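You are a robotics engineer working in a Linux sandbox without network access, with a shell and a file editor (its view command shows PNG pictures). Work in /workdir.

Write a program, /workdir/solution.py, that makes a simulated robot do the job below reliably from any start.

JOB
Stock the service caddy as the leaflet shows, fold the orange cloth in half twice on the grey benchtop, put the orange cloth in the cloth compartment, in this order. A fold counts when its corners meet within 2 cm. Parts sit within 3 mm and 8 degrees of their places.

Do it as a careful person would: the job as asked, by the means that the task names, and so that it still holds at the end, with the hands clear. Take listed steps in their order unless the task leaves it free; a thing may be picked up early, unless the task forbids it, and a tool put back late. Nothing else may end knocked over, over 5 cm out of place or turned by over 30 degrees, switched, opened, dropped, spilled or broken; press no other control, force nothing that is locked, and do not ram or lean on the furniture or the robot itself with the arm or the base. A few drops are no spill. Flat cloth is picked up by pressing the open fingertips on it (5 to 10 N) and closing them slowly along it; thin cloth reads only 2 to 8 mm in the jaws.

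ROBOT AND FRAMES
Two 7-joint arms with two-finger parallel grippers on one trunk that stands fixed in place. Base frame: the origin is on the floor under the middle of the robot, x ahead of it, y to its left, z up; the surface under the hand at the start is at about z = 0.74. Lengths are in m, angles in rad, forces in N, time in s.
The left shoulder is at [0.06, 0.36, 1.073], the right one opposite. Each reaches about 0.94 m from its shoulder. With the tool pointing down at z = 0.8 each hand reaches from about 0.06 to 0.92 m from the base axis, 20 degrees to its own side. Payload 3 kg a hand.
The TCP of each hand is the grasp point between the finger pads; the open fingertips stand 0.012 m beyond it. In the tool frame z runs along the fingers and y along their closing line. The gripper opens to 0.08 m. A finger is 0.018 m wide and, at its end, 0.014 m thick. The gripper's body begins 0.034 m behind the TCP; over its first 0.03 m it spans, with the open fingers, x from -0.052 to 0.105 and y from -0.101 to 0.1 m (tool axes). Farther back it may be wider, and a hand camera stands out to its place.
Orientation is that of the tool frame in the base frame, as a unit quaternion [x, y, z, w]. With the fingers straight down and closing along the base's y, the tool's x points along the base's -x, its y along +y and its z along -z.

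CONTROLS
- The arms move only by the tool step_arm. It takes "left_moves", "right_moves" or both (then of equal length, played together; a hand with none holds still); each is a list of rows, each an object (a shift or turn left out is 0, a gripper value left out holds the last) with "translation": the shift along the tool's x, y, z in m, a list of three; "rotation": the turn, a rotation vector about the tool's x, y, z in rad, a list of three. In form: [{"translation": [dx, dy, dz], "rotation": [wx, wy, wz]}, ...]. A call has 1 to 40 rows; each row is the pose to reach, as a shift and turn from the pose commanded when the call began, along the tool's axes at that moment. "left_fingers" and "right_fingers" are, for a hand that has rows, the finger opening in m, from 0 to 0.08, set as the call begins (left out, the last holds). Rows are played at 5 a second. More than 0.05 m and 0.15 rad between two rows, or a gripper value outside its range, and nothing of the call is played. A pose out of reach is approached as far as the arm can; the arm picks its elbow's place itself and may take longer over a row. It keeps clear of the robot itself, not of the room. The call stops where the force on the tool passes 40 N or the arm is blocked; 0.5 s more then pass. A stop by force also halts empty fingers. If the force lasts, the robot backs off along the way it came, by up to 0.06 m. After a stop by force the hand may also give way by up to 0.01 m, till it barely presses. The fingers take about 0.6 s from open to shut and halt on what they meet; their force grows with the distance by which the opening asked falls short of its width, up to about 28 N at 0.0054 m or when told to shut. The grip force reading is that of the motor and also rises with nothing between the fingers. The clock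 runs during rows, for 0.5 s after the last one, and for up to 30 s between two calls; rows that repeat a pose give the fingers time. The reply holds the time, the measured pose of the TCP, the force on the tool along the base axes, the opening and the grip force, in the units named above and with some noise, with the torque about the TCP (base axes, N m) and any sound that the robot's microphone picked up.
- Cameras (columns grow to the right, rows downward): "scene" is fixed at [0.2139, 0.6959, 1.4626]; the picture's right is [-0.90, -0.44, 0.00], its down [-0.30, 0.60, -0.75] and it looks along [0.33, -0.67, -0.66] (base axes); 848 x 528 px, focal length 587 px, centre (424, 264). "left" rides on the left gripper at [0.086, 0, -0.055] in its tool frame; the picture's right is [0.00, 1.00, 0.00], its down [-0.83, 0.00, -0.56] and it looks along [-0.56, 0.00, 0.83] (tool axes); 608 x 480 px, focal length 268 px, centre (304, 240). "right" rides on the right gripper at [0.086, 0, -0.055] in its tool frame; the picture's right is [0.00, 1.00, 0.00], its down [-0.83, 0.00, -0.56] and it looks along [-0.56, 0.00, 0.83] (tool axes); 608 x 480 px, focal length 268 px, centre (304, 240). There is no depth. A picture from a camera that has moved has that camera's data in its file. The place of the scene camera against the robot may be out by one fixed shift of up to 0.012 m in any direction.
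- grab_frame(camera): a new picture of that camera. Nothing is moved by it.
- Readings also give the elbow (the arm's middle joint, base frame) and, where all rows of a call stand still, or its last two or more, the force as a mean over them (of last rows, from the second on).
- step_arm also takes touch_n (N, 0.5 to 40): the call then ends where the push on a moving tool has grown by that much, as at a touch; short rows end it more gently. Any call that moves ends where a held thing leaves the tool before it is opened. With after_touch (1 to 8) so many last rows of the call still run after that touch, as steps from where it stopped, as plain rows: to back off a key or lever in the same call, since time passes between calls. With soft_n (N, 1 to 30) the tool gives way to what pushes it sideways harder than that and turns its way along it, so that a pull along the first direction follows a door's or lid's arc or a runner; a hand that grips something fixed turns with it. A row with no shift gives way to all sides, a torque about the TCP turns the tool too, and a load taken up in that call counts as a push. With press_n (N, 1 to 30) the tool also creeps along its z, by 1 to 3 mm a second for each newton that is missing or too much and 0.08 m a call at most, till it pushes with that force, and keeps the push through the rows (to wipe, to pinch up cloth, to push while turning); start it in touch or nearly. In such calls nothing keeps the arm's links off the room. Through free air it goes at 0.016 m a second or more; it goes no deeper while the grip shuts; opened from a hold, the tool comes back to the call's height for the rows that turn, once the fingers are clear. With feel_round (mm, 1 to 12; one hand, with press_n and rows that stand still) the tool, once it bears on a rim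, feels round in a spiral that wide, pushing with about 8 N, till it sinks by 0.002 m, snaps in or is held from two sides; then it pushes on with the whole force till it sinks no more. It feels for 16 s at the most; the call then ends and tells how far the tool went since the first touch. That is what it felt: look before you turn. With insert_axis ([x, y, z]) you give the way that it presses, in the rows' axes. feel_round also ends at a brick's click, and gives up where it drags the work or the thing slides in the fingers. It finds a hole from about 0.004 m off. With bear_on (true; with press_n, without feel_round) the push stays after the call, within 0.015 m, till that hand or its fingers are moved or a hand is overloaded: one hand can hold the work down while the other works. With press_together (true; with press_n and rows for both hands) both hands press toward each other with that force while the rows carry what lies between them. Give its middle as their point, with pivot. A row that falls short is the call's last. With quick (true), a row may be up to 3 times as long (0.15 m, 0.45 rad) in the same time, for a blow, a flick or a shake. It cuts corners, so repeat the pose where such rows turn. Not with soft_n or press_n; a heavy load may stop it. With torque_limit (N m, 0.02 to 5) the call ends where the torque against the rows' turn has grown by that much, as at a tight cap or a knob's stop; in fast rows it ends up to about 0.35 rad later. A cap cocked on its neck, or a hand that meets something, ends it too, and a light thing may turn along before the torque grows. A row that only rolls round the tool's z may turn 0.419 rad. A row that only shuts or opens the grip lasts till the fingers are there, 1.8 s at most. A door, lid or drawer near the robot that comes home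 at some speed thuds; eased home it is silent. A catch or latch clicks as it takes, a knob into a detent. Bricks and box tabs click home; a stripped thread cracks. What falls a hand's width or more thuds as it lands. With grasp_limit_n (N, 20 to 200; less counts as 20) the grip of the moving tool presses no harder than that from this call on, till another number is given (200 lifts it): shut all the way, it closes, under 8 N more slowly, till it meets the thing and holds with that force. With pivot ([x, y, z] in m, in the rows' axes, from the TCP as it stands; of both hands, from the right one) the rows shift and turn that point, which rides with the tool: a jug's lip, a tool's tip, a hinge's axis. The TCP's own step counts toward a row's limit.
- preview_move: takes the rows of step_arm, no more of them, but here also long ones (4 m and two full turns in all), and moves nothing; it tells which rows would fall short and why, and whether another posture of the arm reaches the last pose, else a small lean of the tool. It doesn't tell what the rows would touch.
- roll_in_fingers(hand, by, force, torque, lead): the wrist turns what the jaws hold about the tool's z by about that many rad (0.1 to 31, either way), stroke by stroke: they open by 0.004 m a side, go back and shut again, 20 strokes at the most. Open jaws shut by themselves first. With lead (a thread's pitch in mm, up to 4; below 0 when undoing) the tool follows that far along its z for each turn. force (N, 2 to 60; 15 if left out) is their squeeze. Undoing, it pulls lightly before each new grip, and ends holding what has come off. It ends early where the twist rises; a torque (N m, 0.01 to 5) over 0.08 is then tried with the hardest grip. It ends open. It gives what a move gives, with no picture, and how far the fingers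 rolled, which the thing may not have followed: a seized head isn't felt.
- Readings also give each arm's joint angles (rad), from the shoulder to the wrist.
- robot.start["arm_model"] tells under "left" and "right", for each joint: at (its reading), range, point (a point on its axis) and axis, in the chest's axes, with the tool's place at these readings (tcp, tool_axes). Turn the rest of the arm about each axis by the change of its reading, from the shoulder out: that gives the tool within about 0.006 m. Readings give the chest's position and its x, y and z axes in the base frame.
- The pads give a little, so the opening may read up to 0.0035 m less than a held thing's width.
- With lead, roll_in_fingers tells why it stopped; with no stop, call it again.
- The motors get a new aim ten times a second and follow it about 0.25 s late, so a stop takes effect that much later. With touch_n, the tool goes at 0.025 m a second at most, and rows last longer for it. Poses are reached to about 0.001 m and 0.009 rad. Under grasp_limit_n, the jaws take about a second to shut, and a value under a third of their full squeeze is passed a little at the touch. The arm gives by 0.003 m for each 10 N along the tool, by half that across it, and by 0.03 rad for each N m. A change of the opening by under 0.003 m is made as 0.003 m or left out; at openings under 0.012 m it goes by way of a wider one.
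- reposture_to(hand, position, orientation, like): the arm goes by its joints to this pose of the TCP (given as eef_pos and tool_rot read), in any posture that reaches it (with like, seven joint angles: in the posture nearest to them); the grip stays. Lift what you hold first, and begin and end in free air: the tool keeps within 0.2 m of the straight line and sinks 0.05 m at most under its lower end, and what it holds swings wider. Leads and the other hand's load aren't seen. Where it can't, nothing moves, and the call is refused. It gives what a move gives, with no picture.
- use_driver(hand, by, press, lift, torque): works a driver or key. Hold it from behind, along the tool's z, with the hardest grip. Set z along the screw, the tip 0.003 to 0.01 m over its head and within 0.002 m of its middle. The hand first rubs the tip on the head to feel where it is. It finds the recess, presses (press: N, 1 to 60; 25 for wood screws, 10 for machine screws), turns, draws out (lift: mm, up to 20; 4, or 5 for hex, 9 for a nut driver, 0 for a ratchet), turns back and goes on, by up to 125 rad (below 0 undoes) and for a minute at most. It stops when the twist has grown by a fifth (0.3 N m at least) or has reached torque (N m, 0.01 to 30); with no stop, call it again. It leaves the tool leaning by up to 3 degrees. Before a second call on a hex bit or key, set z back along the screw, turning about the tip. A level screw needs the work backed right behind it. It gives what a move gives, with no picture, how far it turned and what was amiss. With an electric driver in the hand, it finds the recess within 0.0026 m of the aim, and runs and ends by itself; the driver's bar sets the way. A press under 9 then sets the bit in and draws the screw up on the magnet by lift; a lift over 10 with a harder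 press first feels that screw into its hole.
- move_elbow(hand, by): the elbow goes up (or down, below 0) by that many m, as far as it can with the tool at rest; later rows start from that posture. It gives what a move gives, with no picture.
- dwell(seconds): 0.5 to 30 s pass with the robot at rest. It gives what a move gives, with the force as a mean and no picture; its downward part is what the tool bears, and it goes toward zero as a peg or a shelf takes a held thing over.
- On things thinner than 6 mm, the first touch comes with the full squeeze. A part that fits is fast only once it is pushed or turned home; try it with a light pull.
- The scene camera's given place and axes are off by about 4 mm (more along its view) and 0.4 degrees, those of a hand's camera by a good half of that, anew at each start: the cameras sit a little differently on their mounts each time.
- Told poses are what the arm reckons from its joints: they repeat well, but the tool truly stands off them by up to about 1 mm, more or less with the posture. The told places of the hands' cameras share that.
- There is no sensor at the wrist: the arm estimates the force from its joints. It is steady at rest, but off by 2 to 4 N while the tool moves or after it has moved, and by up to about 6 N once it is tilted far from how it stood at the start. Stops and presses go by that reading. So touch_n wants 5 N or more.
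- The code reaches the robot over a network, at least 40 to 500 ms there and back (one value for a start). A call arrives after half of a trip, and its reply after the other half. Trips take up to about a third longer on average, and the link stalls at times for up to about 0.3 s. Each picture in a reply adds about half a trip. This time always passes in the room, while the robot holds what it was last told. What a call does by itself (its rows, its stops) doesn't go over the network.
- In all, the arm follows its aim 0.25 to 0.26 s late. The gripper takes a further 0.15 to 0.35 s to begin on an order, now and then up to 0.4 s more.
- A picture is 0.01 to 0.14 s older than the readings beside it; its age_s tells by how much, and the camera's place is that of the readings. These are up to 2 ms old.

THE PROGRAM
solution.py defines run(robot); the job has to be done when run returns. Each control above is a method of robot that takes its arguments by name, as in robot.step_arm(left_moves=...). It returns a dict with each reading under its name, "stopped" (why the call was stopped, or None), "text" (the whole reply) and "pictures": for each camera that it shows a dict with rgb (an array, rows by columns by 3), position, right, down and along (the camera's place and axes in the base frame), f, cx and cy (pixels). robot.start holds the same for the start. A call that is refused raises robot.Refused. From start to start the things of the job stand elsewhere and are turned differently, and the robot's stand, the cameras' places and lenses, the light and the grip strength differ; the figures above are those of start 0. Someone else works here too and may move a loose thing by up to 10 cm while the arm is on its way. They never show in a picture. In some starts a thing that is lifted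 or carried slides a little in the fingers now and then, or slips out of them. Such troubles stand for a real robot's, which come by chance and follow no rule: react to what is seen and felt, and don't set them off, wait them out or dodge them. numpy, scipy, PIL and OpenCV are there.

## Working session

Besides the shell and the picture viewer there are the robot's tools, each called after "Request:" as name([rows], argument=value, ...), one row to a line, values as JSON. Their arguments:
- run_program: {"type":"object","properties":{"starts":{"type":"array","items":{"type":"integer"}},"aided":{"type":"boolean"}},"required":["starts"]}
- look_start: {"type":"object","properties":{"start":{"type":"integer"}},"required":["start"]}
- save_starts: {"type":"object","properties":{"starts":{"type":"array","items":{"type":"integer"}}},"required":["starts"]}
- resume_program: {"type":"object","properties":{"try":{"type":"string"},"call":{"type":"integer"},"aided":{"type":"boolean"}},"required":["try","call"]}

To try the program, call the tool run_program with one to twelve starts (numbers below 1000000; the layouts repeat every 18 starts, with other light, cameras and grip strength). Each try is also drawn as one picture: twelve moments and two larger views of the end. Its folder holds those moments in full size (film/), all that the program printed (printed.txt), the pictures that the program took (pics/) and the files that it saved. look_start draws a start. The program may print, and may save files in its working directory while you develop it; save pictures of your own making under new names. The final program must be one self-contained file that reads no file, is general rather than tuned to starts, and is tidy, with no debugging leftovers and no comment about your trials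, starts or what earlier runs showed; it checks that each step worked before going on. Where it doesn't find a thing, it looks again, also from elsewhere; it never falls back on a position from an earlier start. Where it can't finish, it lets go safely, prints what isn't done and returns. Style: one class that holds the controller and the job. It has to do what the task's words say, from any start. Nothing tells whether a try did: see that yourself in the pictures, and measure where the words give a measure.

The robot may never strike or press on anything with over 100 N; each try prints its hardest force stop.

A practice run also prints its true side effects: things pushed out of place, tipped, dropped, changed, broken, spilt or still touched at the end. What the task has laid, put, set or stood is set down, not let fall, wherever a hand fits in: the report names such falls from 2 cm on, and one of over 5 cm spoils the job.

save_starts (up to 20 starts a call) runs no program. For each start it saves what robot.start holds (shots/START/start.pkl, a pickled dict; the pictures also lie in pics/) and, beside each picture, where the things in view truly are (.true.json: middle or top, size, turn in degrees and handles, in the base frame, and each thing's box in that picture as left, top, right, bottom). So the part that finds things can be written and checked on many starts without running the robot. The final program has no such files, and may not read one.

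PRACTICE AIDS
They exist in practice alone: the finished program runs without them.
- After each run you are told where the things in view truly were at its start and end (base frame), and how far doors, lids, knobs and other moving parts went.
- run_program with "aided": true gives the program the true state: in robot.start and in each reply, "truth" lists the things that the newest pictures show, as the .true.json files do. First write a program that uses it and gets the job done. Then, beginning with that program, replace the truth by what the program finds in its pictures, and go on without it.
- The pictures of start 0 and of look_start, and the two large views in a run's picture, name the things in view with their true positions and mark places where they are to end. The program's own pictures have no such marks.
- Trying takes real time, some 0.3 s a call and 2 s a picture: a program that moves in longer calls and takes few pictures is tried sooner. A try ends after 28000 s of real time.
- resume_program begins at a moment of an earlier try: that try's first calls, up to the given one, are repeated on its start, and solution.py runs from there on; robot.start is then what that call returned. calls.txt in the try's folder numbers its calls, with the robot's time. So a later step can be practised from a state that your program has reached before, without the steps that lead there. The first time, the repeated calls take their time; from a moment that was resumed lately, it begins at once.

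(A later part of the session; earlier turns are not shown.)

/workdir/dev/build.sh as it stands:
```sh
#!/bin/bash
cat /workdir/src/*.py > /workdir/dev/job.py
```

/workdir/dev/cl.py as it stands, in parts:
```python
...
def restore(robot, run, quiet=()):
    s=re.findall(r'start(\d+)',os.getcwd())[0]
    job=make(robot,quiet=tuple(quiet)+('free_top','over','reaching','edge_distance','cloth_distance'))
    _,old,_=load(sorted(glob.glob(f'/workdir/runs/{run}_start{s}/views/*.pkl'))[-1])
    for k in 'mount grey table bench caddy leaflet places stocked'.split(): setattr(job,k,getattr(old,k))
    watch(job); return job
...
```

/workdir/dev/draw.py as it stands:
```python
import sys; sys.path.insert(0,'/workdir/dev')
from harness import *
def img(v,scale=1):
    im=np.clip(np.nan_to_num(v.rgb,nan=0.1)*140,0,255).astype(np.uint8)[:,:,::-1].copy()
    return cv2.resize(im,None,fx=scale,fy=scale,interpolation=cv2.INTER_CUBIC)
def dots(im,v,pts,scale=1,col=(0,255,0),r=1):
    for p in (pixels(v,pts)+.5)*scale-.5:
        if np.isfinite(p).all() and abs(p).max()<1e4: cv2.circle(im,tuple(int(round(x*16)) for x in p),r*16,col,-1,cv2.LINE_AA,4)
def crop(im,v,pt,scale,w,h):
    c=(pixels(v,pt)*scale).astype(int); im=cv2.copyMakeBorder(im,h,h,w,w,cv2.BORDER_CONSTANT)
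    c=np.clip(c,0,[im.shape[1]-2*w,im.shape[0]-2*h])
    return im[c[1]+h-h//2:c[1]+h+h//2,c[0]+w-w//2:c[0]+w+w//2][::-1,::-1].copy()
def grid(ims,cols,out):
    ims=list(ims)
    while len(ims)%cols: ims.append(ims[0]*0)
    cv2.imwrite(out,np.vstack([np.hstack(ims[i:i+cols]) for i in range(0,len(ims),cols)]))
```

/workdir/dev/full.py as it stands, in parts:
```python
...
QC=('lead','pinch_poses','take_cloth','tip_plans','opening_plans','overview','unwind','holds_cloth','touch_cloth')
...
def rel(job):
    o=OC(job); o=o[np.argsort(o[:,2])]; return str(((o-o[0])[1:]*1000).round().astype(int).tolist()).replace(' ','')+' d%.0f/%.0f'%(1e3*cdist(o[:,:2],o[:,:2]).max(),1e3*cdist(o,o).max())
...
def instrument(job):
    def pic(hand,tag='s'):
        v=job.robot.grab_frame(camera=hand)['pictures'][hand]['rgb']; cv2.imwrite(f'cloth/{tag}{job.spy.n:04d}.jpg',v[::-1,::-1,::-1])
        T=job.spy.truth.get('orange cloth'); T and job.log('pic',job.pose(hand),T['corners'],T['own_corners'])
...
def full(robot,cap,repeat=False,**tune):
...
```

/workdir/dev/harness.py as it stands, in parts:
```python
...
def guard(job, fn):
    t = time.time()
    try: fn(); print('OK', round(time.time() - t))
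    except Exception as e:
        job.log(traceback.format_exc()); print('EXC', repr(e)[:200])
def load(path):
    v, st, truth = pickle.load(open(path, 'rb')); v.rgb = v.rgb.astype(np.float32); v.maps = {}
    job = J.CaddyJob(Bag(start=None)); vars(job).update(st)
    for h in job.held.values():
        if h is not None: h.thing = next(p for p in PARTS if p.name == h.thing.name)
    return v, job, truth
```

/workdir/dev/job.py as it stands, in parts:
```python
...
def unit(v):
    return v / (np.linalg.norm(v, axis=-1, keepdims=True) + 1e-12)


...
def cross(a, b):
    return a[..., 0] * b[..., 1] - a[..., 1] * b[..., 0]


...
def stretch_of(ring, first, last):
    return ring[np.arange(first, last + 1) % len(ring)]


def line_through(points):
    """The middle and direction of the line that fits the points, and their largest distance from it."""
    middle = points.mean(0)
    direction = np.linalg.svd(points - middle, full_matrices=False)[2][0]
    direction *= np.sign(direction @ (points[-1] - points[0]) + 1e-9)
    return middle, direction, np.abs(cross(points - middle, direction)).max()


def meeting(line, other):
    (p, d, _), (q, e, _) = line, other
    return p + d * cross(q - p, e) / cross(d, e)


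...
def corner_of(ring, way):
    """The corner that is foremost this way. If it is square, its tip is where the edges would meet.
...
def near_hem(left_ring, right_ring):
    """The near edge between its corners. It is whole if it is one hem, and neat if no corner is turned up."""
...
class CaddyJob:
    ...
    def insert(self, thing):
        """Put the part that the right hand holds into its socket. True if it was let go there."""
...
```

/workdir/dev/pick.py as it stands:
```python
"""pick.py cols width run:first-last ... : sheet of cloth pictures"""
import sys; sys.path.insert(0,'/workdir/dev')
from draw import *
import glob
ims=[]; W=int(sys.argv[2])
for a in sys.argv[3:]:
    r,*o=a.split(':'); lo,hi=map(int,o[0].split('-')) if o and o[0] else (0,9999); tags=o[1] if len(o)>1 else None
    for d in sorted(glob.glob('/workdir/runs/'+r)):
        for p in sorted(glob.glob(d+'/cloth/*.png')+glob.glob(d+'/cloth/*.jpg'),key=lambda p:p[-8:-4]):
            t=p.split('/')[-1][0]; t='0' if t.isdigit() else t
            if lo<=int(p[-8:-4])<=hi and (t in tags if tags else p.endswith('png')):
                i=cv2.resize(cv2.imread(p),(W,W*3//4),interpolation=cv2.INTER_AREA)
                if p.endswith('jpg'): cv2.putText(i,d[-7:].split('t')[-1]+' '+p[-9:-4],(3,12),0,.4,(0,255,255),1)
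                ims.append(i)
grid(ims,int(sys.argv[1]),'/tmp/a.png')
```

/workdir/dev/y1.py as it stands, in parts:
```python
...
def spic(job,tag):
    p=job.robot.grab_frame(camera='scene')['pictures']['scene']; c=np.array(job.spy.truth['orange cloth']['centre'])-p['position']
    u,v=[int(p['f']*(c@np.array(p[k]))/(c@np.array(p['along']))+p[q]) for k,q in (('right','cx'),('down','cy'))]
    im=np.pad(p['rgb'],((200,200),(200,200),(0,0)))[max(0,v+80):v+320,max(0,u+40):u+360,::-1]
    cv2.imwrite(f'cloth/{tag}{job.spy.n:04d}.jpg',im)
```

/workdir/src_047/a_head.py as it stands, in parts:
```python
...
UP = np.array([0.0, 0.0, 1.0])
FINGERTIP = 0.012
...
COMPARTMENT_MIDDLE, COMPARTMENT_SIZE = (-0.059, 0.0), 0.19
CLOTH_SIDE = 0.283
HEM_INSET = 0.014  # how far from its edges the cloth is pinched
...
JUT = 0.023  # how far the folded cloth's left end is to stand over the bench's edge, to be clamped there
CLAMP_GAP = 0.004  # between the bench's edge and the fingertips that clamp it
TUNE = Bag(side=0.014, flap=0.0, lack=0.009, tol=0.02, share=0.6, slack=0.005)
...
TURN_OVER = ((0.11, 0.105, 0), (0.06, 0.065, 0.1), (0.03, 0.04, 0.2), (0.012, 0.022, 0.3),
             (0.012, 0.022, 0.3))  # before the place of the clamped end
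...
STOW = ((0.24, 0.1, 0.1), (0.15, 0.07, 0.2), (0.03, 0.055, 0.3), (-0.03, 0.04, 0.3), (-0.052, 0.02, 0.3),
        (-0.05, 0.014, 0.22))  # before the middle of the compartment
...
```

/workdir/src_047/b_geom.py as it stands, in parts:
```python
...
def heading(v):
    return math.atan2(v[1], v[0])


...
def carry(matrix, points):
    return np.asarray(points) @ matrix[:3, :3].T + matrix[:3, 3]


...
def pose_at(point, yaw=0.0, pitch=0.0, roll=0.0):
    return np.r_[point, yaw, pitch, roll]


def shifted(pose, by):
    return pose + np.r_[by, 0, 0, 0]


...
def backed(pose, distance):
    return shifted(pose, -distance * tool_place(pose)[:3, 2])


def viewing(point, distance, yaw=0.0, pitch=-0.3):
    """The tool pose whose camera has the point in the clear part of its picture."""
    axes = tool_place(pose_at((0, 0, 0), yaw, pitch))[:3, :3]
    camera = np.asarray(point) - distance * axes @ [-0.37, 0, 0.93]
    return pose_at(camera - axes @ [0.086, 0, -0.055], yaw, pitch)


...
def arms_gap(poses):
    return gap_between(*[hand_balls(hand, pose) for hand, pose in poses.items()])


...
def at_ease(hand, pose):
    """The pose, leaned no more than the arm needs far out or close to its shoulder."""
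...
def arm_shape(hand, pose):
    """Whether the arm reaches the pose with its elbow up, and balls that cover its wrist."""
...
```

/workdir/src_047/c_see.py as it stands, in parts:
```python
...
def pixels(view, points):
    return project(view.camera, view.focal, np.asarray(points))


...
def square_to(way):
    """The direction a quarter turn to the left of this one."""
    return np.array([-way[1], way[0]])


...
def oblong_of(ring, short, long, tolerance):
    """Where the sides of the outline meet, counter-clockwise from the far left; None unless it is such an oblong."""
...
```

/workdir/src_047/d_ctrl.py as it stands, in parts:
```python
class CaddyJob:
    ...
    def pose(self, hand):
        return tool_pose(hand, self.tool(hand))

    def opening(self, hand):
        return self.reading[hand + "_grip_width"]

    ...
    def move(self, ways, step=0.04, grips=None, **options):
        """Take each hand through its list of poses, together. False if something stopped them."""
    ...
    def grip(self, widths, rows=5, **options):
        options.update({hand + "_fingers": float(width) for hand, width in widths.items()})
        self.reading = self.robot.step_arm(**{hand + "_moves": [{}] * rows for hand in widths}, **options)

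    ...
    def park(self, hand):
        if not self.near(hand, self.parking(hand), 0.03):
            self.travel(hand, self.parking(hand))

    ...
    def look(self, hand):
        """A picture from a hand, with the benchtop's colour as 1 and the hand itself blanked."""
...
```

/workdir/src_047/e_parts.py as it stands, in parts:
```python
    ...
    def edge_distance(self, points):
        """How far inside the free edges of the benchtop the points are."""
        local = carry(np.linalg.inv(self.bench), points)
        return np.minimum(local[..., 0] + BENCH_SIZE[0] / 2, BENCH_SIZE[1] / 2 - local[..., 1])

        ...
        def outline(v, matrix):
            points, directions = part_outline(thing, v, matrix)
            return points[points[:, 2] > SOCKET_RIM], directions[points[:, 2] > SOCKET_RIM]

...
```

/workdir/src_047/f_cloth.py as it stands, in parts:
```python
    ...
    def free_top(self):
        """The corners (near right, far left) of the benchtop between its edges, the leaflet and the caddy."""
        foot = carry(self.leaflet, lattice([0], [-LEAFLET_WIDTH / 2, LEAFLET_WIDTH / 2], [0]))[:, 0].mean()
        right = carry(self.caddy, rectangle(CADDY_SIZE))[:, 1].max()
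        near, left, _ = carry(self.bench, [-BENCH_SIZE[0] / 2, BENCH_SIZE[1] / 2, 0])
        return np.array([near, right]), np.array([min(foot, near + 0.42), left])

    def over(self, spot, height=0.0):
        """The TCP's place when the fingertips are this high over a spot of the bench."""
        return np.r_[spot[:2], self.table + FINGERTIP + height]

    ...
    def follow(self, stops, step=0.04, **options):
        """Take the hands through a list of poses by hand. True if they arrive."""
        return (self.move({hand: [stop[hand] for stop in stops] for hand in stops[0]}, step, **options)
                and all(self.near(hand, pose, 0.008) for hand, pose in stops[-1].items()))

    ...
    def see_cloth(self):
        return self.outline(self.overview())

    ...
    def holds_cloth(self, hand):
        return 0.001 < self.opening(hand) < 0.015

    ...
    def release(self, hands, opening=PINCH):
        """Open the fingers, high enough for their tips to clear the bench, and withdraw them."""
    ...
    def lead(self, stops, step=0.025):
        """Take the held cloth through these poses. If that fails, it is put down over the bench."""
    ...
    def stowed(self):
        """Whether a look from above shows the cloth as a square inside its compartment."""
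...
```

View /tmp/a.png

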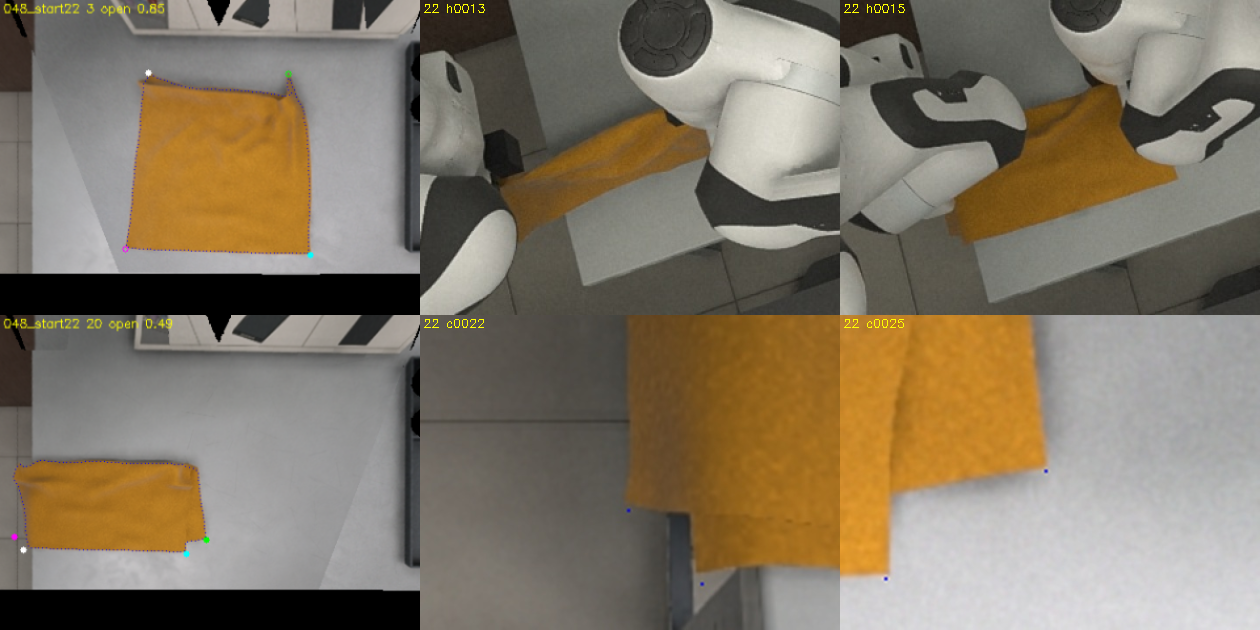

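```bash
cd /workdir; grep TRUE runs/048_start22/log.txt | head -1; cat > /tmp/k.py <<'E'
import sys,glob,pickle; sys.path.insert(0,'/workdir/dev')
from job import *
out=[]
for p in glob.glob('/workdir/runs/0[34]*/cloth/*.pkl'):
    ring,T=pickle.load(open(p,'rb'))
    if ring is None or not T: continue
    for c in np.array(T['own_corners']):
        if c[2]>.7425: continue
        d=np.linalg.norm(ring-c[:2],axis=1); i=d.argmin()
        if d[i]>.005: continue
        cn=corner_of(ring,unit(ring[i]-ring[[i-15,(i+15)%len(ring)]].mean(0)))
        if abs(cn.index-i)>3: continue
        la,lb=line_through(stretch_of(ring,i+4,i+14)),line_through(stretch_of(ring,i-14,i-4))
        if abs(la[1]@lb[1])>.1: continue
        tip=meeting(la,lb)
        for s in (1,-1):
            pts=ring[(i+s*np.arange(4,150))%len(ring)]
            for k in range(12,135):
                m,dd,dev=line_through(pts[:k])
                if dev>.0012: break
            if k>=134: continue
            l1=line_through(pts[:k-4]); l2=line_through(pts[k:k+6])
            ang=abs(cross(l1[1],l2[1]))
            if ang>.25 and l2[2]<.0005: out.append(math.dist(meeting(l1,l2),tip))
out=np.array(out)*1e3; print(len(out))
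h,_=np.histogram(out,np.arange(20,200,3)); print(*[f'{20+3*i+1.5:.0f}:{x}' for i,x in enumerate(h)])
for n in range(10,20):
    a=280/n; z=np.exp(2j*np.pi*(out[out<230]-1.5)/a).mean(); print(n,round(a,1),round(abs(z),2),round(np.angle(z)*a/2/np.pi,1))
E
python3 /tmp/k.py
```

```text
   3  403.9 TRUE [[0.577, -0.118, 0.748], [0.288, -0.153, 0.741], [0.299, 0.143, 0.744], [0.578, 0.106, 0.741]] 0.85 0.773
53
22:1 24:1 28:5 30:4 34:5 36:2 40:1 42:2 46:3 48:1 52:0 54:1 58:7 60:1 64:1 66:0 70:1 72:2 76:0 78:0 82:0 84:0 88:0 90:0 94:1 96:1 100:0 102:0 106:0 108:0 112:2 114:1 118:0 120:1 124:0 126:0 130:1 132:0 136:0 138:0 142:0 144:2 148:1 150:1 154:0 156:0 160:0 162:0 166:0 168:0 172:0 174:0 178:0 180:0 184:0 186:0 190:0 192:0 196:0
10 28.0 0.25 2.7
11 25.5 0.11 6.6
12 23.3 0.19 7.0
13 21.5 0.18 10.6
14 20.0 0.17 -8.4
15 18.7 0.18 -3.4
16 17.5 0.13 5.1
17 16.5 0.21 -6.2
18 15.6 0.19 -3.9
19 14.7 0.31 -2.1
```

```bash
cd /workdir; ls runs/047_start*/cloth/c*.jpg | wc -l; python3 dev/pick.py 4 400 '047_start2[158]::c' 047_start30::c 047_start19::c; python3 -c "
import cv2; i=cv2.imread('/tmp/a.png'); print(i.shape); cv2.imwrite('/tmp/a.png',i[:900])"
```

```text
24
(900, 1600, 3)
```

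View /tmp/a.png

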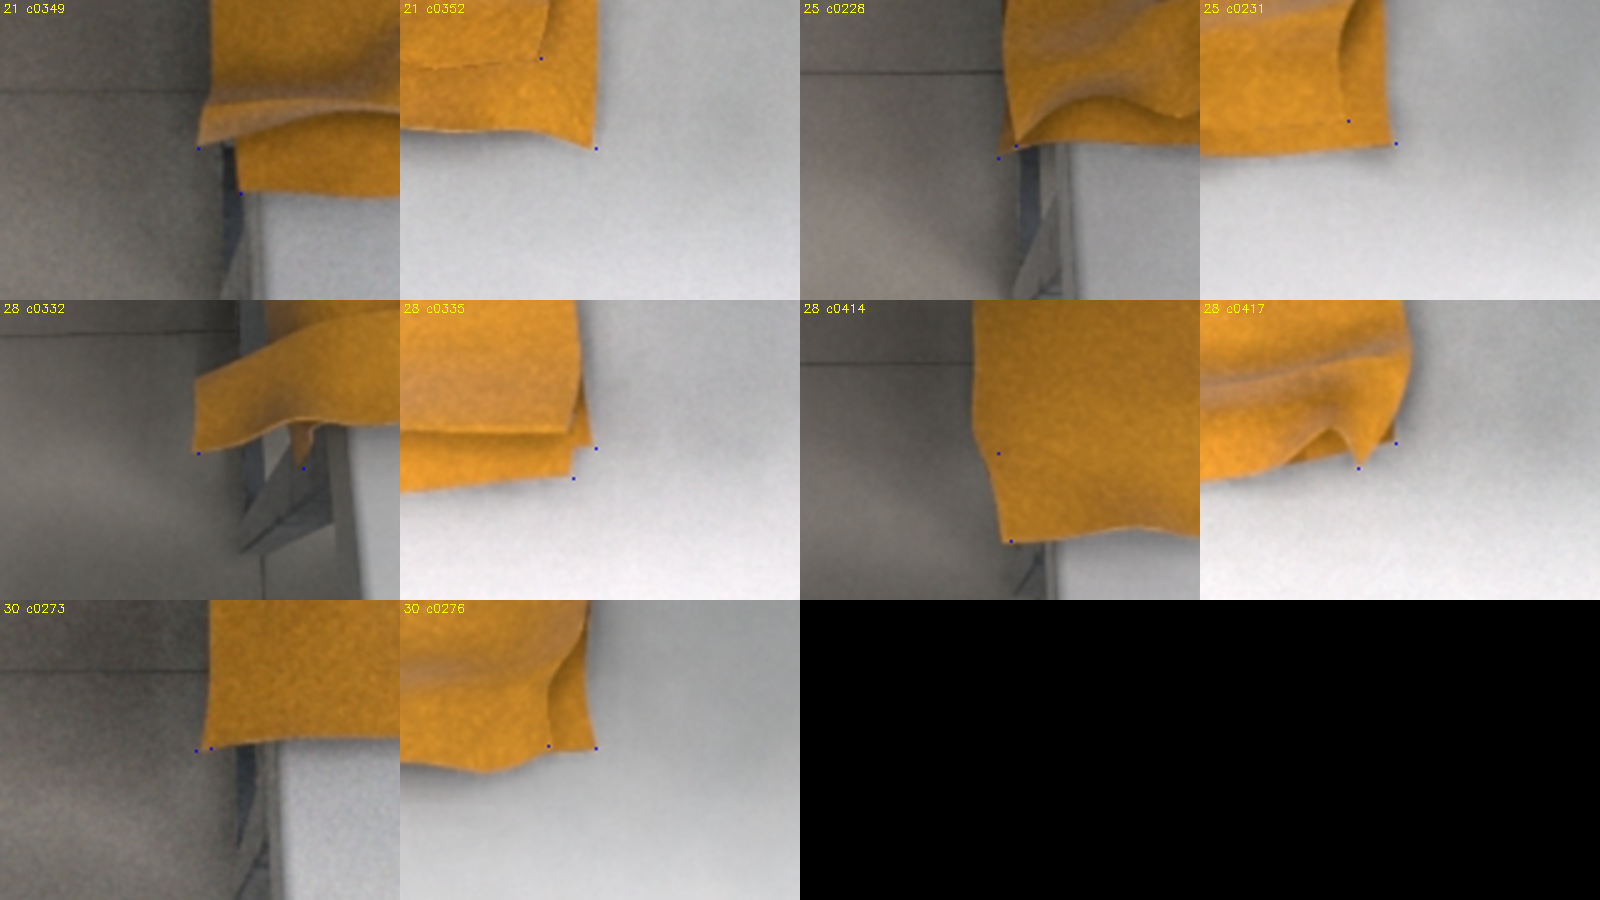

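Request:
resume_program(try="047_start30", call=252, aided=true)

```text
start 30: the program ran to its end; ended at 590 s after 26 calls; force stops 0; side effects: none; picture: runs/049_start30/film.png
truly, at the start (base frame, m): white cleaner bottle middle [0.38, 0.059, 0.776], turned 60.0 degrees; black battery pack middle [0.579, 0.038, 0.769], turned 19.0 degrees; green screw tube middle [0.327, 0.048, 0.769], turned 25.0 degrees; brown oil bottle middle [0.337, -0.136, 0.77], turned -127.0 degrees; yellow grease pot middle [0.705, 0.097, 0.76], turned -39.0 degrees; purple fuse box middle [0.455, 0.07, 0.76], turned 64.0 degrees; blue servo tester middle [0.364, -0.023, 0.767], turned -97.0 degrees; red horn box middle [0.589, 0.17, 0.761], turned -106.0 degrees; orange cloth middle [0.467, -0.157, 0.76], its own corners [[0.568, -0.166, 0.742], [0.515, -0.214, 0.741], [0.386, -0.186, 0.741], [0.484, -0.073, 0.741]], 24% lying open; grey benchtop top [0.542, -0.225, 0.74], turned -90.0 degrees; cloth compartment top [0.396, -0.503, 0.744], turned -90.0 degrees; service caddy middle [0.455, -0.503, 0.752], turned -90.0 degrees; service caddy leaflet middle [0.736, -0.191, 0.873], turned -91.0 degrees
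truly, at the end (base frame, m): white cleaner bottle middle [0.583, -0.432, 0.78], turned 119.0 degrees; black battery pack middle [0.583, -0.479, 0.773], turned 90.0 degrees; green screw tube middle [0.582, -0.526, 0.773], turned 81.0 degrees; brown oil bottle middle [0.583, -0.573, 0.774], turned -58.0 degrees; yellow grease pot middle [0.52, -0.433, 0.764], turned -12.0 degrees; purple fuse box middle [0.521, -0.479, 0.764], turned 90.0 degrees; blue servo tester middle [0.521, -0.527, 0.771], turned -90.0 degrees; red horn box middle [0.521, -0.574, 0.765], turned -90.0 degrees; orange cloth middle [0.384, 0.076, 0.741], its own corners [[0.316, 0.22, 0.739], [0.319, -0.074, 0.743], [0.32, -0.071, 0.741], [0.317, 0.209, 0.713]], 48% lying open; grey benchtop top [0.542, -0.225, 0.74], turned -90.0 degrees; cloth compartment top [0.395, -0.503, 0.744], turned -90.0 degrees; service caddy leaflet middle [0.736, -0.191, 0.873], turned -91.0 degrees; service caddy middle [0.455, -0.503, 0.752], turned -90.0 degrees
OK 120
```

Request:
resume_program(try="047_start28", call=385, aided=true)

```text
start 28: the program ran to its end; ended at 875 s after 26 calls; force stops 4, the hardest at 40 N; side effects: none; picture: runs/050_start28/film.png
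truly, at the start (base frame, m): white cleaner bottle middle [0.418, 0.068, 0.776], turned -57.0 degrees; black battery pack middle [0.577, 0.17, 0.769], turned -145.0 degrees; green screw tube middle [0.313, 0.154, 0.769], turned -126.0 degrees; brown oil bottle middle [0.678, 0.138, 0.77], turned 38.0 degrees; yellow grease pot middle [0.59, 0.093, 0.76], turned -32.0 degrees; purple fuse box middle [0.56, -0.02, 0.76], turned -122.0 degrees; blue servo tester middle [0.338, -0.058, 0.767], turned 153.0 degrees; red horn box middle [0.49, 0.117, 0.761], turned 26.0 degrees; orange cloth middle [0.378, -0.168, 0.762], its own corners [[0.452, -0.082, 0.741], [0.427, -0.194, 0.741], [0.329, -0.185, 0.743], [0.379, -0.097, 0.751]], 21% lying open; grey benchtop top [0.543, -0.175, 0.74], turned -90.0 degrees; cloth compartment top [0.396, -0.453, 0.744], turned -90.0 degrees; service caddy middle [0.455, -0.453, 0.752], turned -90.0 degrees; service caddy leaflet middle [0.736, -0.137, 0.873], turned -89.0 degrees
truly, at the end (base frame, m): white cleaner bottle middle [0.584, -0.383, 0.78], turned 2.0 degrees; black battery pack middle [0.584, -0.43, 0.773], turned -90.0 degrees; green screw tube middle [0.583, -0.477, 0.773], turned -74.0 degrees; brown oil bottle middle [0.584, -0.524, 0.774], turned 96.0 degrees; yellow grease pot middle [0.521, -0.383, 0.764], turned 19.0 degrees; purple fuse box middle [0.522, -0.429, 0.764], turned -90.0 degrees; blue servo tester middle [0.522, -0.476, 0.771], turned -91.0 degrees; red horn box middle [0.522, -0.524, 0.765], turned 90.0 degrees; orange cloth middle [0.389, 0.125, 0.742], its own corners [[0.325, 0.269, 0.729], [0.328, -0.021, 0.746], [0.322, -0.02, 0.746], [0.322, 0.27, 0.74]], 49% lying open; grey benchtop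 top [0.543, -0.175, 0.74], turned -90.0 degrees; cloth compartment top [0.396, -0.453, 0.744], turned -90.0 degrees; service caddy leaflet middle [0.736, -0.137, 0.873], turned -89.0 degrees; service caddy middle [0.456, -0.453, 0.752], turned -90.0 degrees
OK 81
```

```bash
cd /workdir; python3 dev/cs.py '049_*' '050_*'; grep -h -E "TRUE|pinch|hang " runs/049_*/log.txt runs/050_*/log.txt | cut -c1-280; python3 dev/pick.py 4 330 '049_*::0c' '050_*::0c'
```

```text
30: t537 |3:.84 #hem 287 dev 1 M #w252 #hang [[40,1,14],[16,8,6]] #laid [[-2,6,26],[-2,-4,2]] |20:.48 #F1 [[-1,11,26],[-1,-3,2]] + T589
28: t826 |3:.91 #hem 294 dev 3 M #w250 #hang [[9,2,4],[28,6,10]] #laid [[-3,-1,9],[-5,2,0]] |20:.49 #F1 [[-3,1,11],[-6,1,0]] + T874
   3  539.0 TRUE [[0.326, 0.116, 0.743], [0.301, -0.177, 0.741], [0.539, -0.174, 0.746], [0.547, 0.107, 0.756]] 0.84 0.759
  10  559.3 pinch {left:[0.4694, 0.0879, 0.7524, -1.667, -0.0, 0.0], right:[0.4439, -0.1631, 0.7524, 1.4746, -0.0, 0.0]} -> True OC [[0.346, 0.121, 0.743], [0.318, -0.174, 0.741], [0.516, -0.178, 0.745], [0.538, 0.107, 0.756]] 
  11  565.2 hang (left, right) [0.4567, -0.0376] [0.3499, 0.0746] 0.1800 -> True OC [[0.341, 0.22, 0.785], [0.354, -0.073, 0.786], [0.371, -0.065, 0.792], [0.383, 0.22, 0.8]] 
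  13  566.4 #hang [[40,1,14],[16,8,6]]
  20  580.7 TRUE [[0.316, 0.22, 0.739], [0.319, -0.074, 0.743], [0.32, -0.071, 0.741], [0.317, 0.209, 0.713]] 0.48 0.75
   3  827.8 TRUE [[0.572, 0.13, 0.741], [0.579, -0.153, 0.748], [0.308, -0.171, 0.741], [0.297, 0.119, 0.743]] 0.91 0.753
  10  846.6 pinch {left:[0.4393, 0.1067, 0.7525, -1.5349, -0.0, 0.0], right:[0.4495, -0.1432, 0.7525, 1.6067, -0.0, 0.0]} -> True OC [[0.567, 0.132, 0.741], [0.564, -0.156, 0.748], [0.323, -0.172, 0.741], [0.313, 0.12, 0.743]] 
  11  852.2 hang (left, right) [0.4444, -0.0183] [0.3514, 0.1269] 0.1800 -> True OC [[0.353, 0.272, 0.788], [0.373, -0.011, 0.798], [0.341, -0.019, 0.788], [0.344, 0.269, 0.785]] 
  13  853.2 #hang [[9,2,4],[28,6,10]]
  20  866.9 TRUE [[0.325, 0.269, 0.729], [0.328, -0.021, 0.746], [0.322, -0.02, 0.746], [0.322, 0.27, 0.74]] 0.49 0.752
```

View /tmp/a.png

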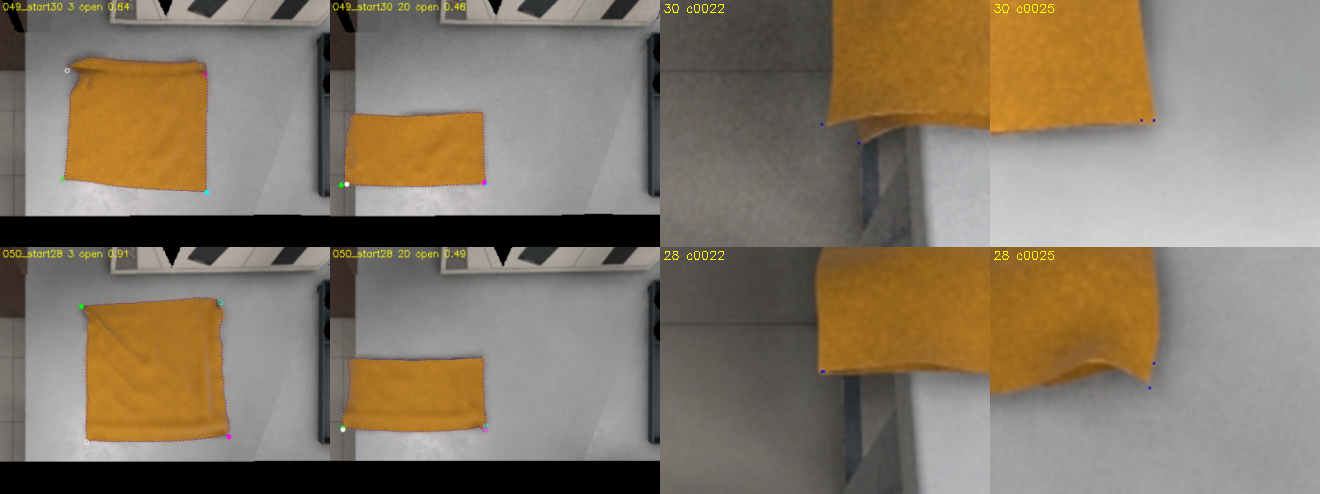

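```bash
cd /workdir; cat > /tmp/k.py <<'E'
import sys,glob,pickle,re,collections; sys.path.insert(0,'/workdir/dev')
from job import *
D=collections.defaultdict(list); M=collections.defaultdict(list)
for p in glob.glob('/workdir/runs/0[345]*/cloth/*.pkl'):
    ring,T=pickle.load(open(p,'rb'))
    if ring is None or not T: continue
    s=int(re.findall(r'start(\d+)',p)[0])%18; o=np.array(T['own_corners'])
    D[s]+=[np.linalg.norm(o[i]-o[i-1]) for i in range(4)]
    h=near_hem(ring,ring)
    if h.left.square and h.right.square and .27<h.width<.31 and max(h.left.lack,h.right.lack)<.006:
        a,b=[o[np.linalg.norm(o[:,:2]-c.tip,axis=1).argmin()] for c in (h.left,h.right)]
        if math.dist(a[:2],h.left.tip)+math.dist(b[:2],h.right.tip)<.02: M[s].append((h.width,math.dist(a,b)))
for s in sorted(D): print(s,len(D[s]),(np.sort(D[s])[::-1][[0,2,5]]*1e3).round(),(1e3*np.median(M[s],axis=0)).round() if M[s] else '',len(M[s]))
E
python3 /tmp/k.py
```

```text
0 144 [265. 265. 265.]  0
1 136 [296. 291. 281.] [290. 296.] 2
2 128 [294. 289. 285.] [284. 287.] 6
3 188 [286. 284. 281.] [286. 281.] 1
4 220 [296. 293. 290.] [289. 296.] 3
5 176 [292. 290. 288.] [288. 291.] 3
6 204 [290. 289. 285.] [290. 290.] 1
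7 224 [290. 287. 276.] [283. 287.] 3
8 204 [290. 286. 277.] [284. 288.] 2
9 68 [293. 292. 282.] [282. 288.] 2
10 224 [294. 290. 290.] [294. 290.] 5
11 72 [284. 282. 279.]  0
12 88 [294. 294. 291.] [287. 293.] 4
13 124 [249. 247. 247.]  0
17 116 [285. 279. 269.]  0
```

```bash
cd /workdir
cat >> dev/y1.py <<'E'
LEVEL=-math.pi/2
def clamp(job,end,way,yaw):
    leaf=-job.edge_distance(np.r_[end,0])-CLAMP_GAP; job.log('#leaf %.0f'%(1e3*leaf))
    def stop(back,height,roll): return {'left':backed(pose_at(np.r_[end+(leaf-back)*way,job.table+height],yaw,0,roll),FINGERTIP)}
    approach=[stop(.1,.22,-.8),stop(.06,.032,LEVEL),stop(.04,0,LEVEL)]
    ok=job.follow(approach,grips={'left':.07}) and job.follow([stop(0,0,LEVEL)]*2,.01,touch_n=12)
    if ok: job.grip({'left':0})
    job.log('#w%.1f'%(1e3*job.opening('left')))
    return leaf if ok and job.holds_cloth('left') else None
def f2(job,share=.5):
    hand='left'; ring=job.see_cloth(); fl,nl,nr,fr=oblong_of(ring,.1435,.287,.025)
    end,target=fl+share*(nl-fl),fr+share*(nr-fr); way=unit(target-end); yaw=heading(fl-nl)
    low,high=job.free_top()
    job.follow([{'right':at_ease('right',viewing(np.r_[target-.1*way+[0,-.02],job.table],.26,1.0,-.1))}])
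    leaf=clamp(job,end,way,yaw)
    if leaf is None: return
    edge=end+(leaf+CLAMP_GAP)*way
    def stop(at,height,roll,yaw=yaw): return {hand:backed(pose_at(np.r_[at,job.table+height],yaw,0,roll),FINGERTIP)}
    out=.07
    job.lead([stop(edge-.012*way,.03,-1.3),stop(edge-.04*way,.075,-.9),stop(edge-out*way,.1,-.6),stop(edge-out*way,.1,-.6)],.015)
    for k in range(3):
        ring=job.outline([job.look('right')])
        a,b=corner_of(ring,(-.7,-1)),corner_of(ring,(.7,-1)); target=b.tip+share*(a.tip-b.tip)
        jut=CLOTH_SIDE/2+.002-job.edge_distance(np.r_[target,0]); job.log('#j%.0f'%(1e3*jut),a.square,b.square,'%.0f'%(1e3*math.dist(a.tip,b.tip))); spic(job,'h')
        if jut>JUT-.005: break
        out+=JUT-jut; job.lead([stop(edge-out*way,.1,-.6)]*2,.01)
    job.park('right')
    last=heading(b.tip-a.tip); way2=-square_to(unit(b.tip-a.tip))
    job.lead([stop(edge-.03*way,.125,-.4),stop(edge+.0*way,.125,-.2)][:1]+[stop(target-(leaf+d)*way2,h,r,last) for d,h,r in TURN_OVER],.02)
    job.grip({hand:.05},4); pose=job.pose(hand)
    job.move({hand:[backed(pose,.03),shifted(backed(pose,.05),UP*.08)]},.02)
    ring=job.see_cloth(); job.log('#F2',rel(job),oblong_of(ring,.1435,.1435,TUNE.tol) is not None)
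    return ring
def st(job,ring=None):
    ring=job.see_cloth() if ring is None else ring
    fl,nl,nr,fr=oblong_of(ring,.1435,.1435,.03); end=(fl+nl)/2; yaw=heading(fl-nl); way=-square_to(unit(fl-nl)); low,high=job.free_top()
    job.park('right')
    leaf=clamp(job,end,way,yaw)
    if leaf is None: return
    def stop(d,height,roll): return {'left':backed(pose_at(np.r_[end+(leaf+d)*way,job.table+height],yaw,0,roll),FINGERTIP)}
    top=pose_at((max(.42,low[0]+.13),min(0.03,high[1]-.2),job.table+.27),-math.pi/2)
    job.lead([stop(0,.03,-1.3),stop(.02,.07,-.8),stop(.06,.12,-.3),stop(.08,.17,0),{'left':top},{'left':top}],.02)
    job.log('#hang',rel(job))
    take=backed(pose_at(top[:3]+[0,-.072+.024,-(FINGERTIP-leaf+.072)],math.pi/2,1.3),FINGERTIP)
    job.log('ease',arm_shape('right',take)[0],arms_gap({'left':top,'right':take}))
    job.follow([{'right':pose_at(backed(take,.1)[:3]+[0,-.05,.03],math.pi/2,.6)},{'right':backed(take,.07)}],grips={'right':.08}); job.spy.pic('right','r'); spic(job,'h')
    job.follow([{'right':take}]*2,.015); job.spy.pic('right','r')
    job.grip({'right':0}); job.log('#w%.1f'%(1e3*job.opening('right')),rel(job))
    job.grip({'left':.05},4); job.follow([{'left':shifted(top,UP*.04)},{'left':shifted(top,[0,.2,.08])}])
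    spic(job,'h'); job.log('#let',rel(job))
    hand='right'; up=pose_at(take[:3],math.pi/2)
    job.lead([{hand:up}]*3); spic(job,'h'); job.log('#up',rel(job))
    poses=[pose_at(job.over(carry(job.caddy,np.r_[np.add(COMPARTMENT_MIDDLE,(-0.007,d)),0]),h),heading(job.caddy[:2,0]),0,r) for d,h,r in ((.26,.16,0),)+STOW]
    job.lead([{hand:at_ease(hand,p)} for p in poses],.02); job.log('#in',rel(job))
    job.release([hand],.03)
    job.stowed()
E
cat > solution.py <<'E'
import sys; sys.path.insert(0,'/workdir/dev')
from y1 import *
def run(robot):
    job=restore(robot,'047',QC+('abreast',)); instrument(job); job.spy.cap=job.spy.t+330; job.log('STOCKED'); guard(job,lambda:st(job,f2(job)))
E
sed -i 's/^CLOTH_SIDE = 0.283/CLOTH_SIDE = 0.287/' src/a_head.py; sh dev/build.sh
```

```text
(no output)
```

Request:
resume_program(try="050_start28", call=20, aided=true)

```text
start 28: the program ran to its end; ended at 33 s after 3 calls; force stops 0; side effects: none; picture: runs/051_start28/film.png
truly, at the start (base frame, m): white cleaner bottle middle [0.418, 0.068, 0.776], turned -57.0 degrees; black battery pack middle [0.577, 0.17, 0.769], turned -145.0 degrees; green screw tube middle [0.313, 0.154, 0.769], turned -126.0 degrees; brown oil bottle middle [0.678, 0.138, 0.77], turned 38.0 degrees; yellow grease pot middle [0.59, 0.093, 0.76], turned -32.0 degrees; purple fuse box middle [0.56, -0.02, 0.76], turned -122.0 degrees; blue servo tester middle [0.338, -0.058, 0.767], turned 153.0 degrees; red horn box middle [0.49, 0.117, 0.761], turned 26.0 degrees; orange cloth middle [0.378, -0.168, 0.762], its own corners [[0.452, -0.082, 0.741], [0.427, -0.194, 0.741], [0.329, -0.185, 0.743], [0.379, -0.097, 0.751]], 21% lying open; grey benchtop top [0.543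, -0.175, 0.74], turned -90.0 degrees; cloth compartment top [0.396, -0.453, 0.744], turned -90.0 degrees; service caddy middle [0.455, -0.453, 0.752], turned -90.0 degrees; service caddy leaflet middle [0.736, -0.137, 0.873], turned -89.0 degrees
truly, at the end (base frame, m): white cleaner bottle middle [0.418, 0.068, 0.776], turned -57.0 degrees; black battery pack middle [0.577, 0.17, 0.769], turned -145.0 degrees; green screw tube middle [0.313, 0.154, 0.769], turned -126.0 degrees; brown oil bottle middle [0.678, 0.138, 0.77], turned 38.0 degrees; yellow grease pot middle [0.59, 0.093, 0.76], turned -32.0 degrees; purple fuse box middle [0.56, -0.02, 0.76], turned -122.0 degrees; blue servo tester middle [0.338, -0.058, 0.767], turned 153.0 degrees; red horn box middle [0.49, 0.117, 0.761], turned 26.0 degrees; orange cloth middle [0.378, -0.168, 0.762], its own corners [[0.452, -0.082, 0.741], [0.427, -0.194, 0.741], [0.329, -0.185, 0.743], [0.379, -0.097, 0.751]], 21% lying open; grey benchtop top [0.543, -0.175, 0.74], turned -90.0 degrees; cloth compartment top [0.396, -0.453, 0.744], turned -90.0 degrees; service caddy leaflet middle [0.736, -0.137, 0.873], turned -89.0 degrees; service caddy middle [0.455, -0.453, 0.752], turned -90.0 degrees
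EXC TypeError('cannot unpack non-iterable NoneType object')
```

```bash
cd /workdir; python3 dev/cs.py '051_*'; python3 dev/pick.py 4 360 '051_*::0hre'
```

```text
28: t29 |3:.21 TypeError: cannot unpack non-iterable NoneType object T33
```

View /tmp/a.png

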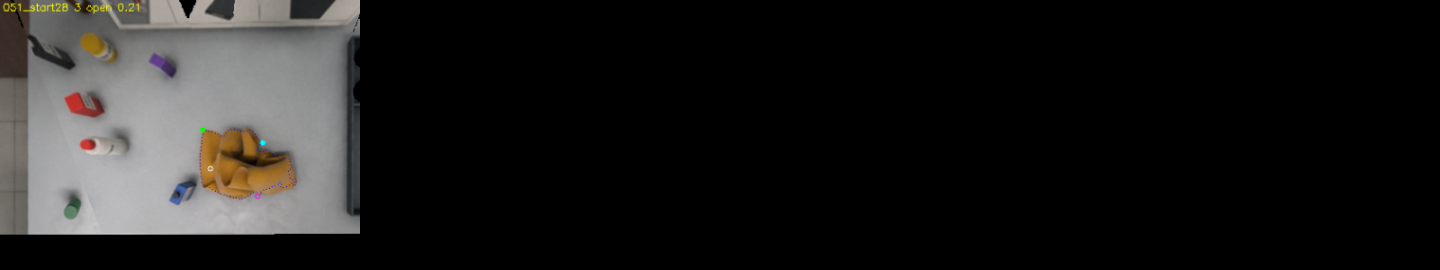

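Request:
resume_program(try="050_start28", call=405, aided=true)

```text
start 28: the program ran to its end; ended at 956 s after 49 calls; force stops 0; side effects: none; picture: runs/052_start28/film.png
truly, at the start (base frame, m): white cleaner bottle middle [0.418, 0.068, 0.776], turned -57.0 degrees; black battery pack middle [0.577, 0.17, 0.769], turned -145.0 degrees; green screw tube middle [0.313, 0.154, 0.769], turned -126.0 degrees; brown oil bottle middle [0.678, 0.138, 0.77], turned 38.0 degrees; yellow grease pot middle [0.59, 0.093, 0.76], turned -32.0 degrees; purple fuse box middle [0.56, -0.02, 0.76], turned -122.0 degrees; blue servo tester middle [0.338, -0.058, 0.767], turned 153.0 degrees; red horn box middle [0.49, 0.117, 0.761], turned 26.0 degrees; orange cloth middle [0.378, -0.168, 0.762], its own corners [[0.452, -0.082, 0.741], [0.427, -0.194, 0.741], [0.329, -0.185, 0.743], [0.379, -0.097, 0.751]], 21% lying open; grey benchtop top [0.543, -0.175, 0.74], turned -90.0 degrees; cloth compartment top [0.396, -0.453, 0.744], turned -90.0 degrees; service caddy middle [0.455, -0.453, 0.752], turned -90.0 degrees; service caddy leaflet middle [0.736, -0.137, 0.873], turned -89.0 degrees
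truly, at the end (base frame, m): white cleaner bottle middle [0.584, -0.383, 0.78], turned 2.0 degrees; black battery pack middle [0.584, -0.43, 0.773], turned -90.0 degrees; green screw tube middle [0.583, -0.477, 0.773], turned -74.0 degrees; brown oil bottle middle [0.584, -0.524, 0.774], turned 96.0 degrees; blue servo tester middle [0.522, -0.476, 0.771], turned -91.0 degrees; red horn box middle [0.522, -0.524, 0.765], turned 90.0 degrees; orange cloth middle [0.397, -0.463, 0.748], its own corners [[0.345, -0.384, 0.756], [0.343, -0.386, 0.75], [0.338, -0.384, 0.751], [0.339, -0.385, 0.752]], 25% lying open; grey benchtop top [0.543, -0.175, 0.74], turned -90.0 degrees; service caddy middle [0.456, -0.453, 0.752], turned -90.0 degrees; service caddy leaflet middle [0.736, -0.137, 0.873], turned -89.0 degrees
OK 204
```

```bash
cd /workdir; python3 dev/cs.py '052_*'; python3 dev/pick.py 4 360 '052_*::0hre'
```

```text
28: t867 |3:.49 SHORT #leaf 12 #w2.2 #j1 + + 143 #j12 + + 142 #j22 + + 143 |23:.26 #F2 [[-4,1,1],[8,-2,2],[8,-2,7]] d12/14 + #leaf 18 #w3.5 #hang [[30,-3,4],[-19,4,5],[29,-4,6]] d49/50 #w2.7 [[27,-4,4],[26,-4,5],[-22,5,6]] d50/50 #let [[3,-7,8],[-20,-4,9],[-8,2,10]] d23/23 #up [[8,0,4],[-6,-2,5],[-13,-5,7]] d22/22 #in [[-5,3,1],[-4,1,2],[1,3,6]] d6/8 #STOWED - [[-5,2,1],[-4,1,2],[2,2,6]] d7/9 out 2 T955
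```

View /tmp/a.png

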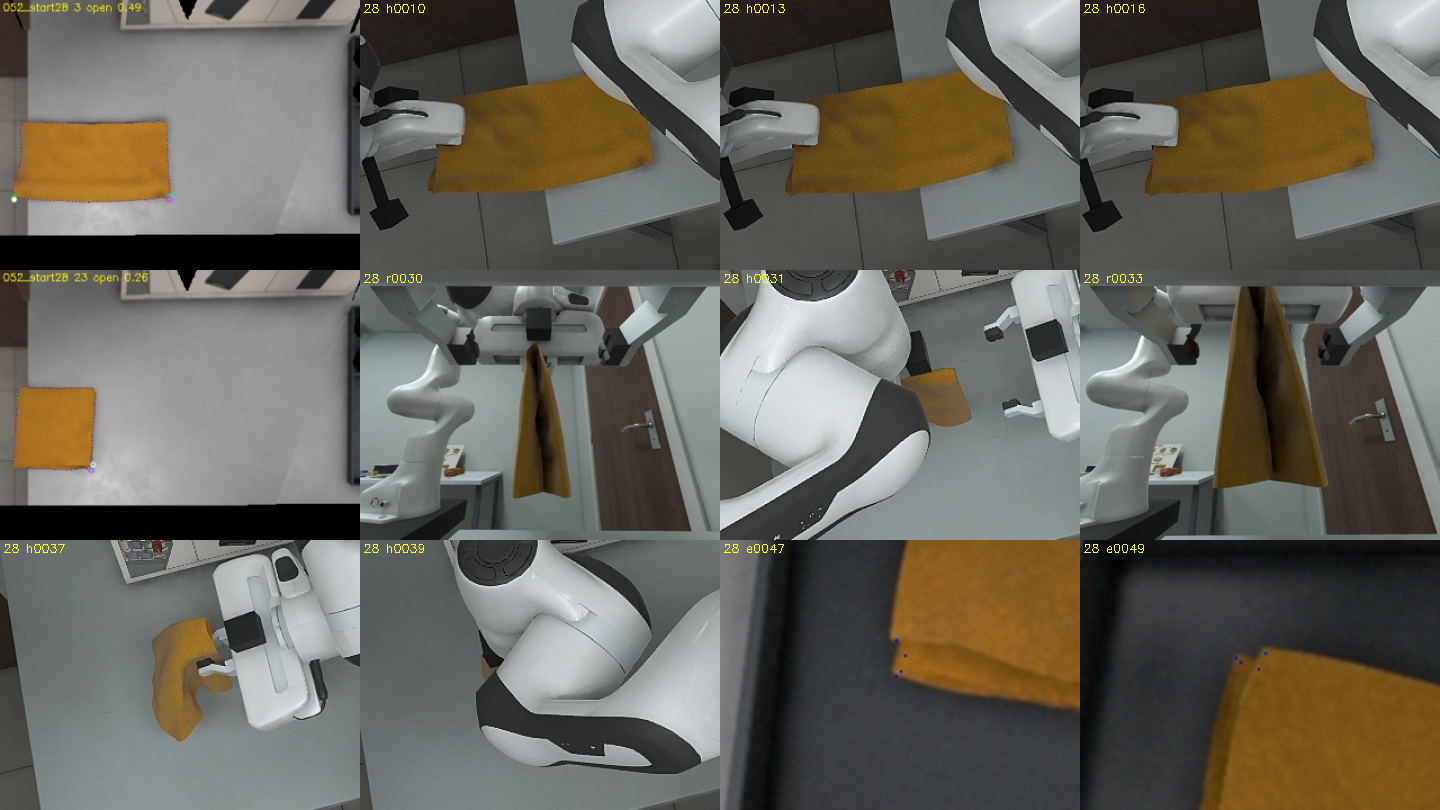

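```bash
cd /workdir
grep -E "corners|ease|SHORT|reach|STOP" runs/052_start28/log.txt | cut -c1-250; ls runs/052_start28/views | tail -4; cat > /tmp/v.py <<'E'
import sys,glob; sys.path.insert(0,'/workdir/dev')
from draw import *
ps=sorted(glob.glob('/workdir/runs/052_start28/views/*.pkl'))
v,job,T=load(ps[-3]); ring=job.outline([v],.01)
im=np.clip(np.nan_to_num(v.rgb)*170,0,255).astype(np.uint8)[:,:,::-1].copy()
for p in pixels(v,np.c_[ring,np.full(len(ring),.75)]): cv2.circle(im,tuple(p.round().astype(int).tolist()),0,(255,0,0),-1)
cv2.imwrite('/tmp/a.png',cv2.resize(im[::-1,::-1][100:440,130:480],None,fx=2,fy=2))
local=carry(np.linalg.inv(job.caddy),np.c_[ring,np.full(len(ring),.74)])[:,:2]-COMPARTMENT_MIDDLE; print(local.min(0),local.max(0),oblong_of(ring,.1435,.1435,.025))
E
python3 /tmp/v.py; grep -n "def edge_distance" -A8 src/e_parts.py; grep -n "def view_from" -A14 src/e_parts.py
```

```text
   4  870.2   . 8r r[0.4247, -0.0388, 0.965] w0.0402 F[0.8, 0.9, 0.5]   ['right hand out of reach, appro:row 6 (row 6: the arm would meet the other arm; short by 0.041 m and 0.14 rad)']
  28  916.6 ease True 0.048751771257036336
  42  943.8 release (right) 0.0300 -> None OC [[0.345, -0.384, 0.756], [0.343, -0.386, 0.75], [0.338, -0.384, 0.751], [0.339, -0.385, 0.752]] 
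  45  949.9 corners [[-0.081, -0.074], [0.056, -0.097], [0.086, 0.045], [-0.059, 0.069]]
0023.pkl
0045.pkl
0047.pkl
0049.pkl
[-0.0844 -0.0998] [0.0846 0.0722] [[ 0.4841 -0.4079]
 [ 0.3392 -0.38  ]
 [ 0.3151 -0.5264]
 [ 0.4569 -0.5514]]
73:    def edge_distance(self, points):
74-        """How far inside the free edges of the benchtop the points are."""
75-        local = carry(np.linalg.inv(self.bench), points)
76-        return np.minimum(local[..., 0] + BENCH_SIZE[0] / 2, BENCH_SIZE[1] / 2 - local[..., 1])
77-
78-    def cloth_distance(self, points):
79-        return np.linalg.norm(points[:, None, :2] - self.heap[None, :, :2], axis=2).min(1, initial=1)
80-
81-    def cloth_spots(self, views, z):
90:    def view_from(self, hand, poses):
91-        """A picture from the first of these poses that the hand can take up; None if there is none."""
92-        pose = next((p for p in poses if self.clearance(hand, [p], 0.08) > 0.015), None)
93-        if pose is None:
94-            return None
95-        self.park(OTHER[hand])
96-        return self.look(hand) if self.travel(hand, pose, 0.08) else None
97-
98-    def scan(self, thorough=False):
99-        """Look over the bench for the parts that are not stocked yet, and for the cloth."""
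100-        stands = [("left", -0.2, 0.0), ("left", -0.15, 0.27), ("left", 0.02, 0.36)]
101-        if thorough:
102-            stands += [("left", 0.15, 0.36), ("right", -0.03, 0.05), ("right", -0.12, -0.2), ("right", 0.1, -0.28)]
103-        views = []
104-        for hand, *spot in stands:
```

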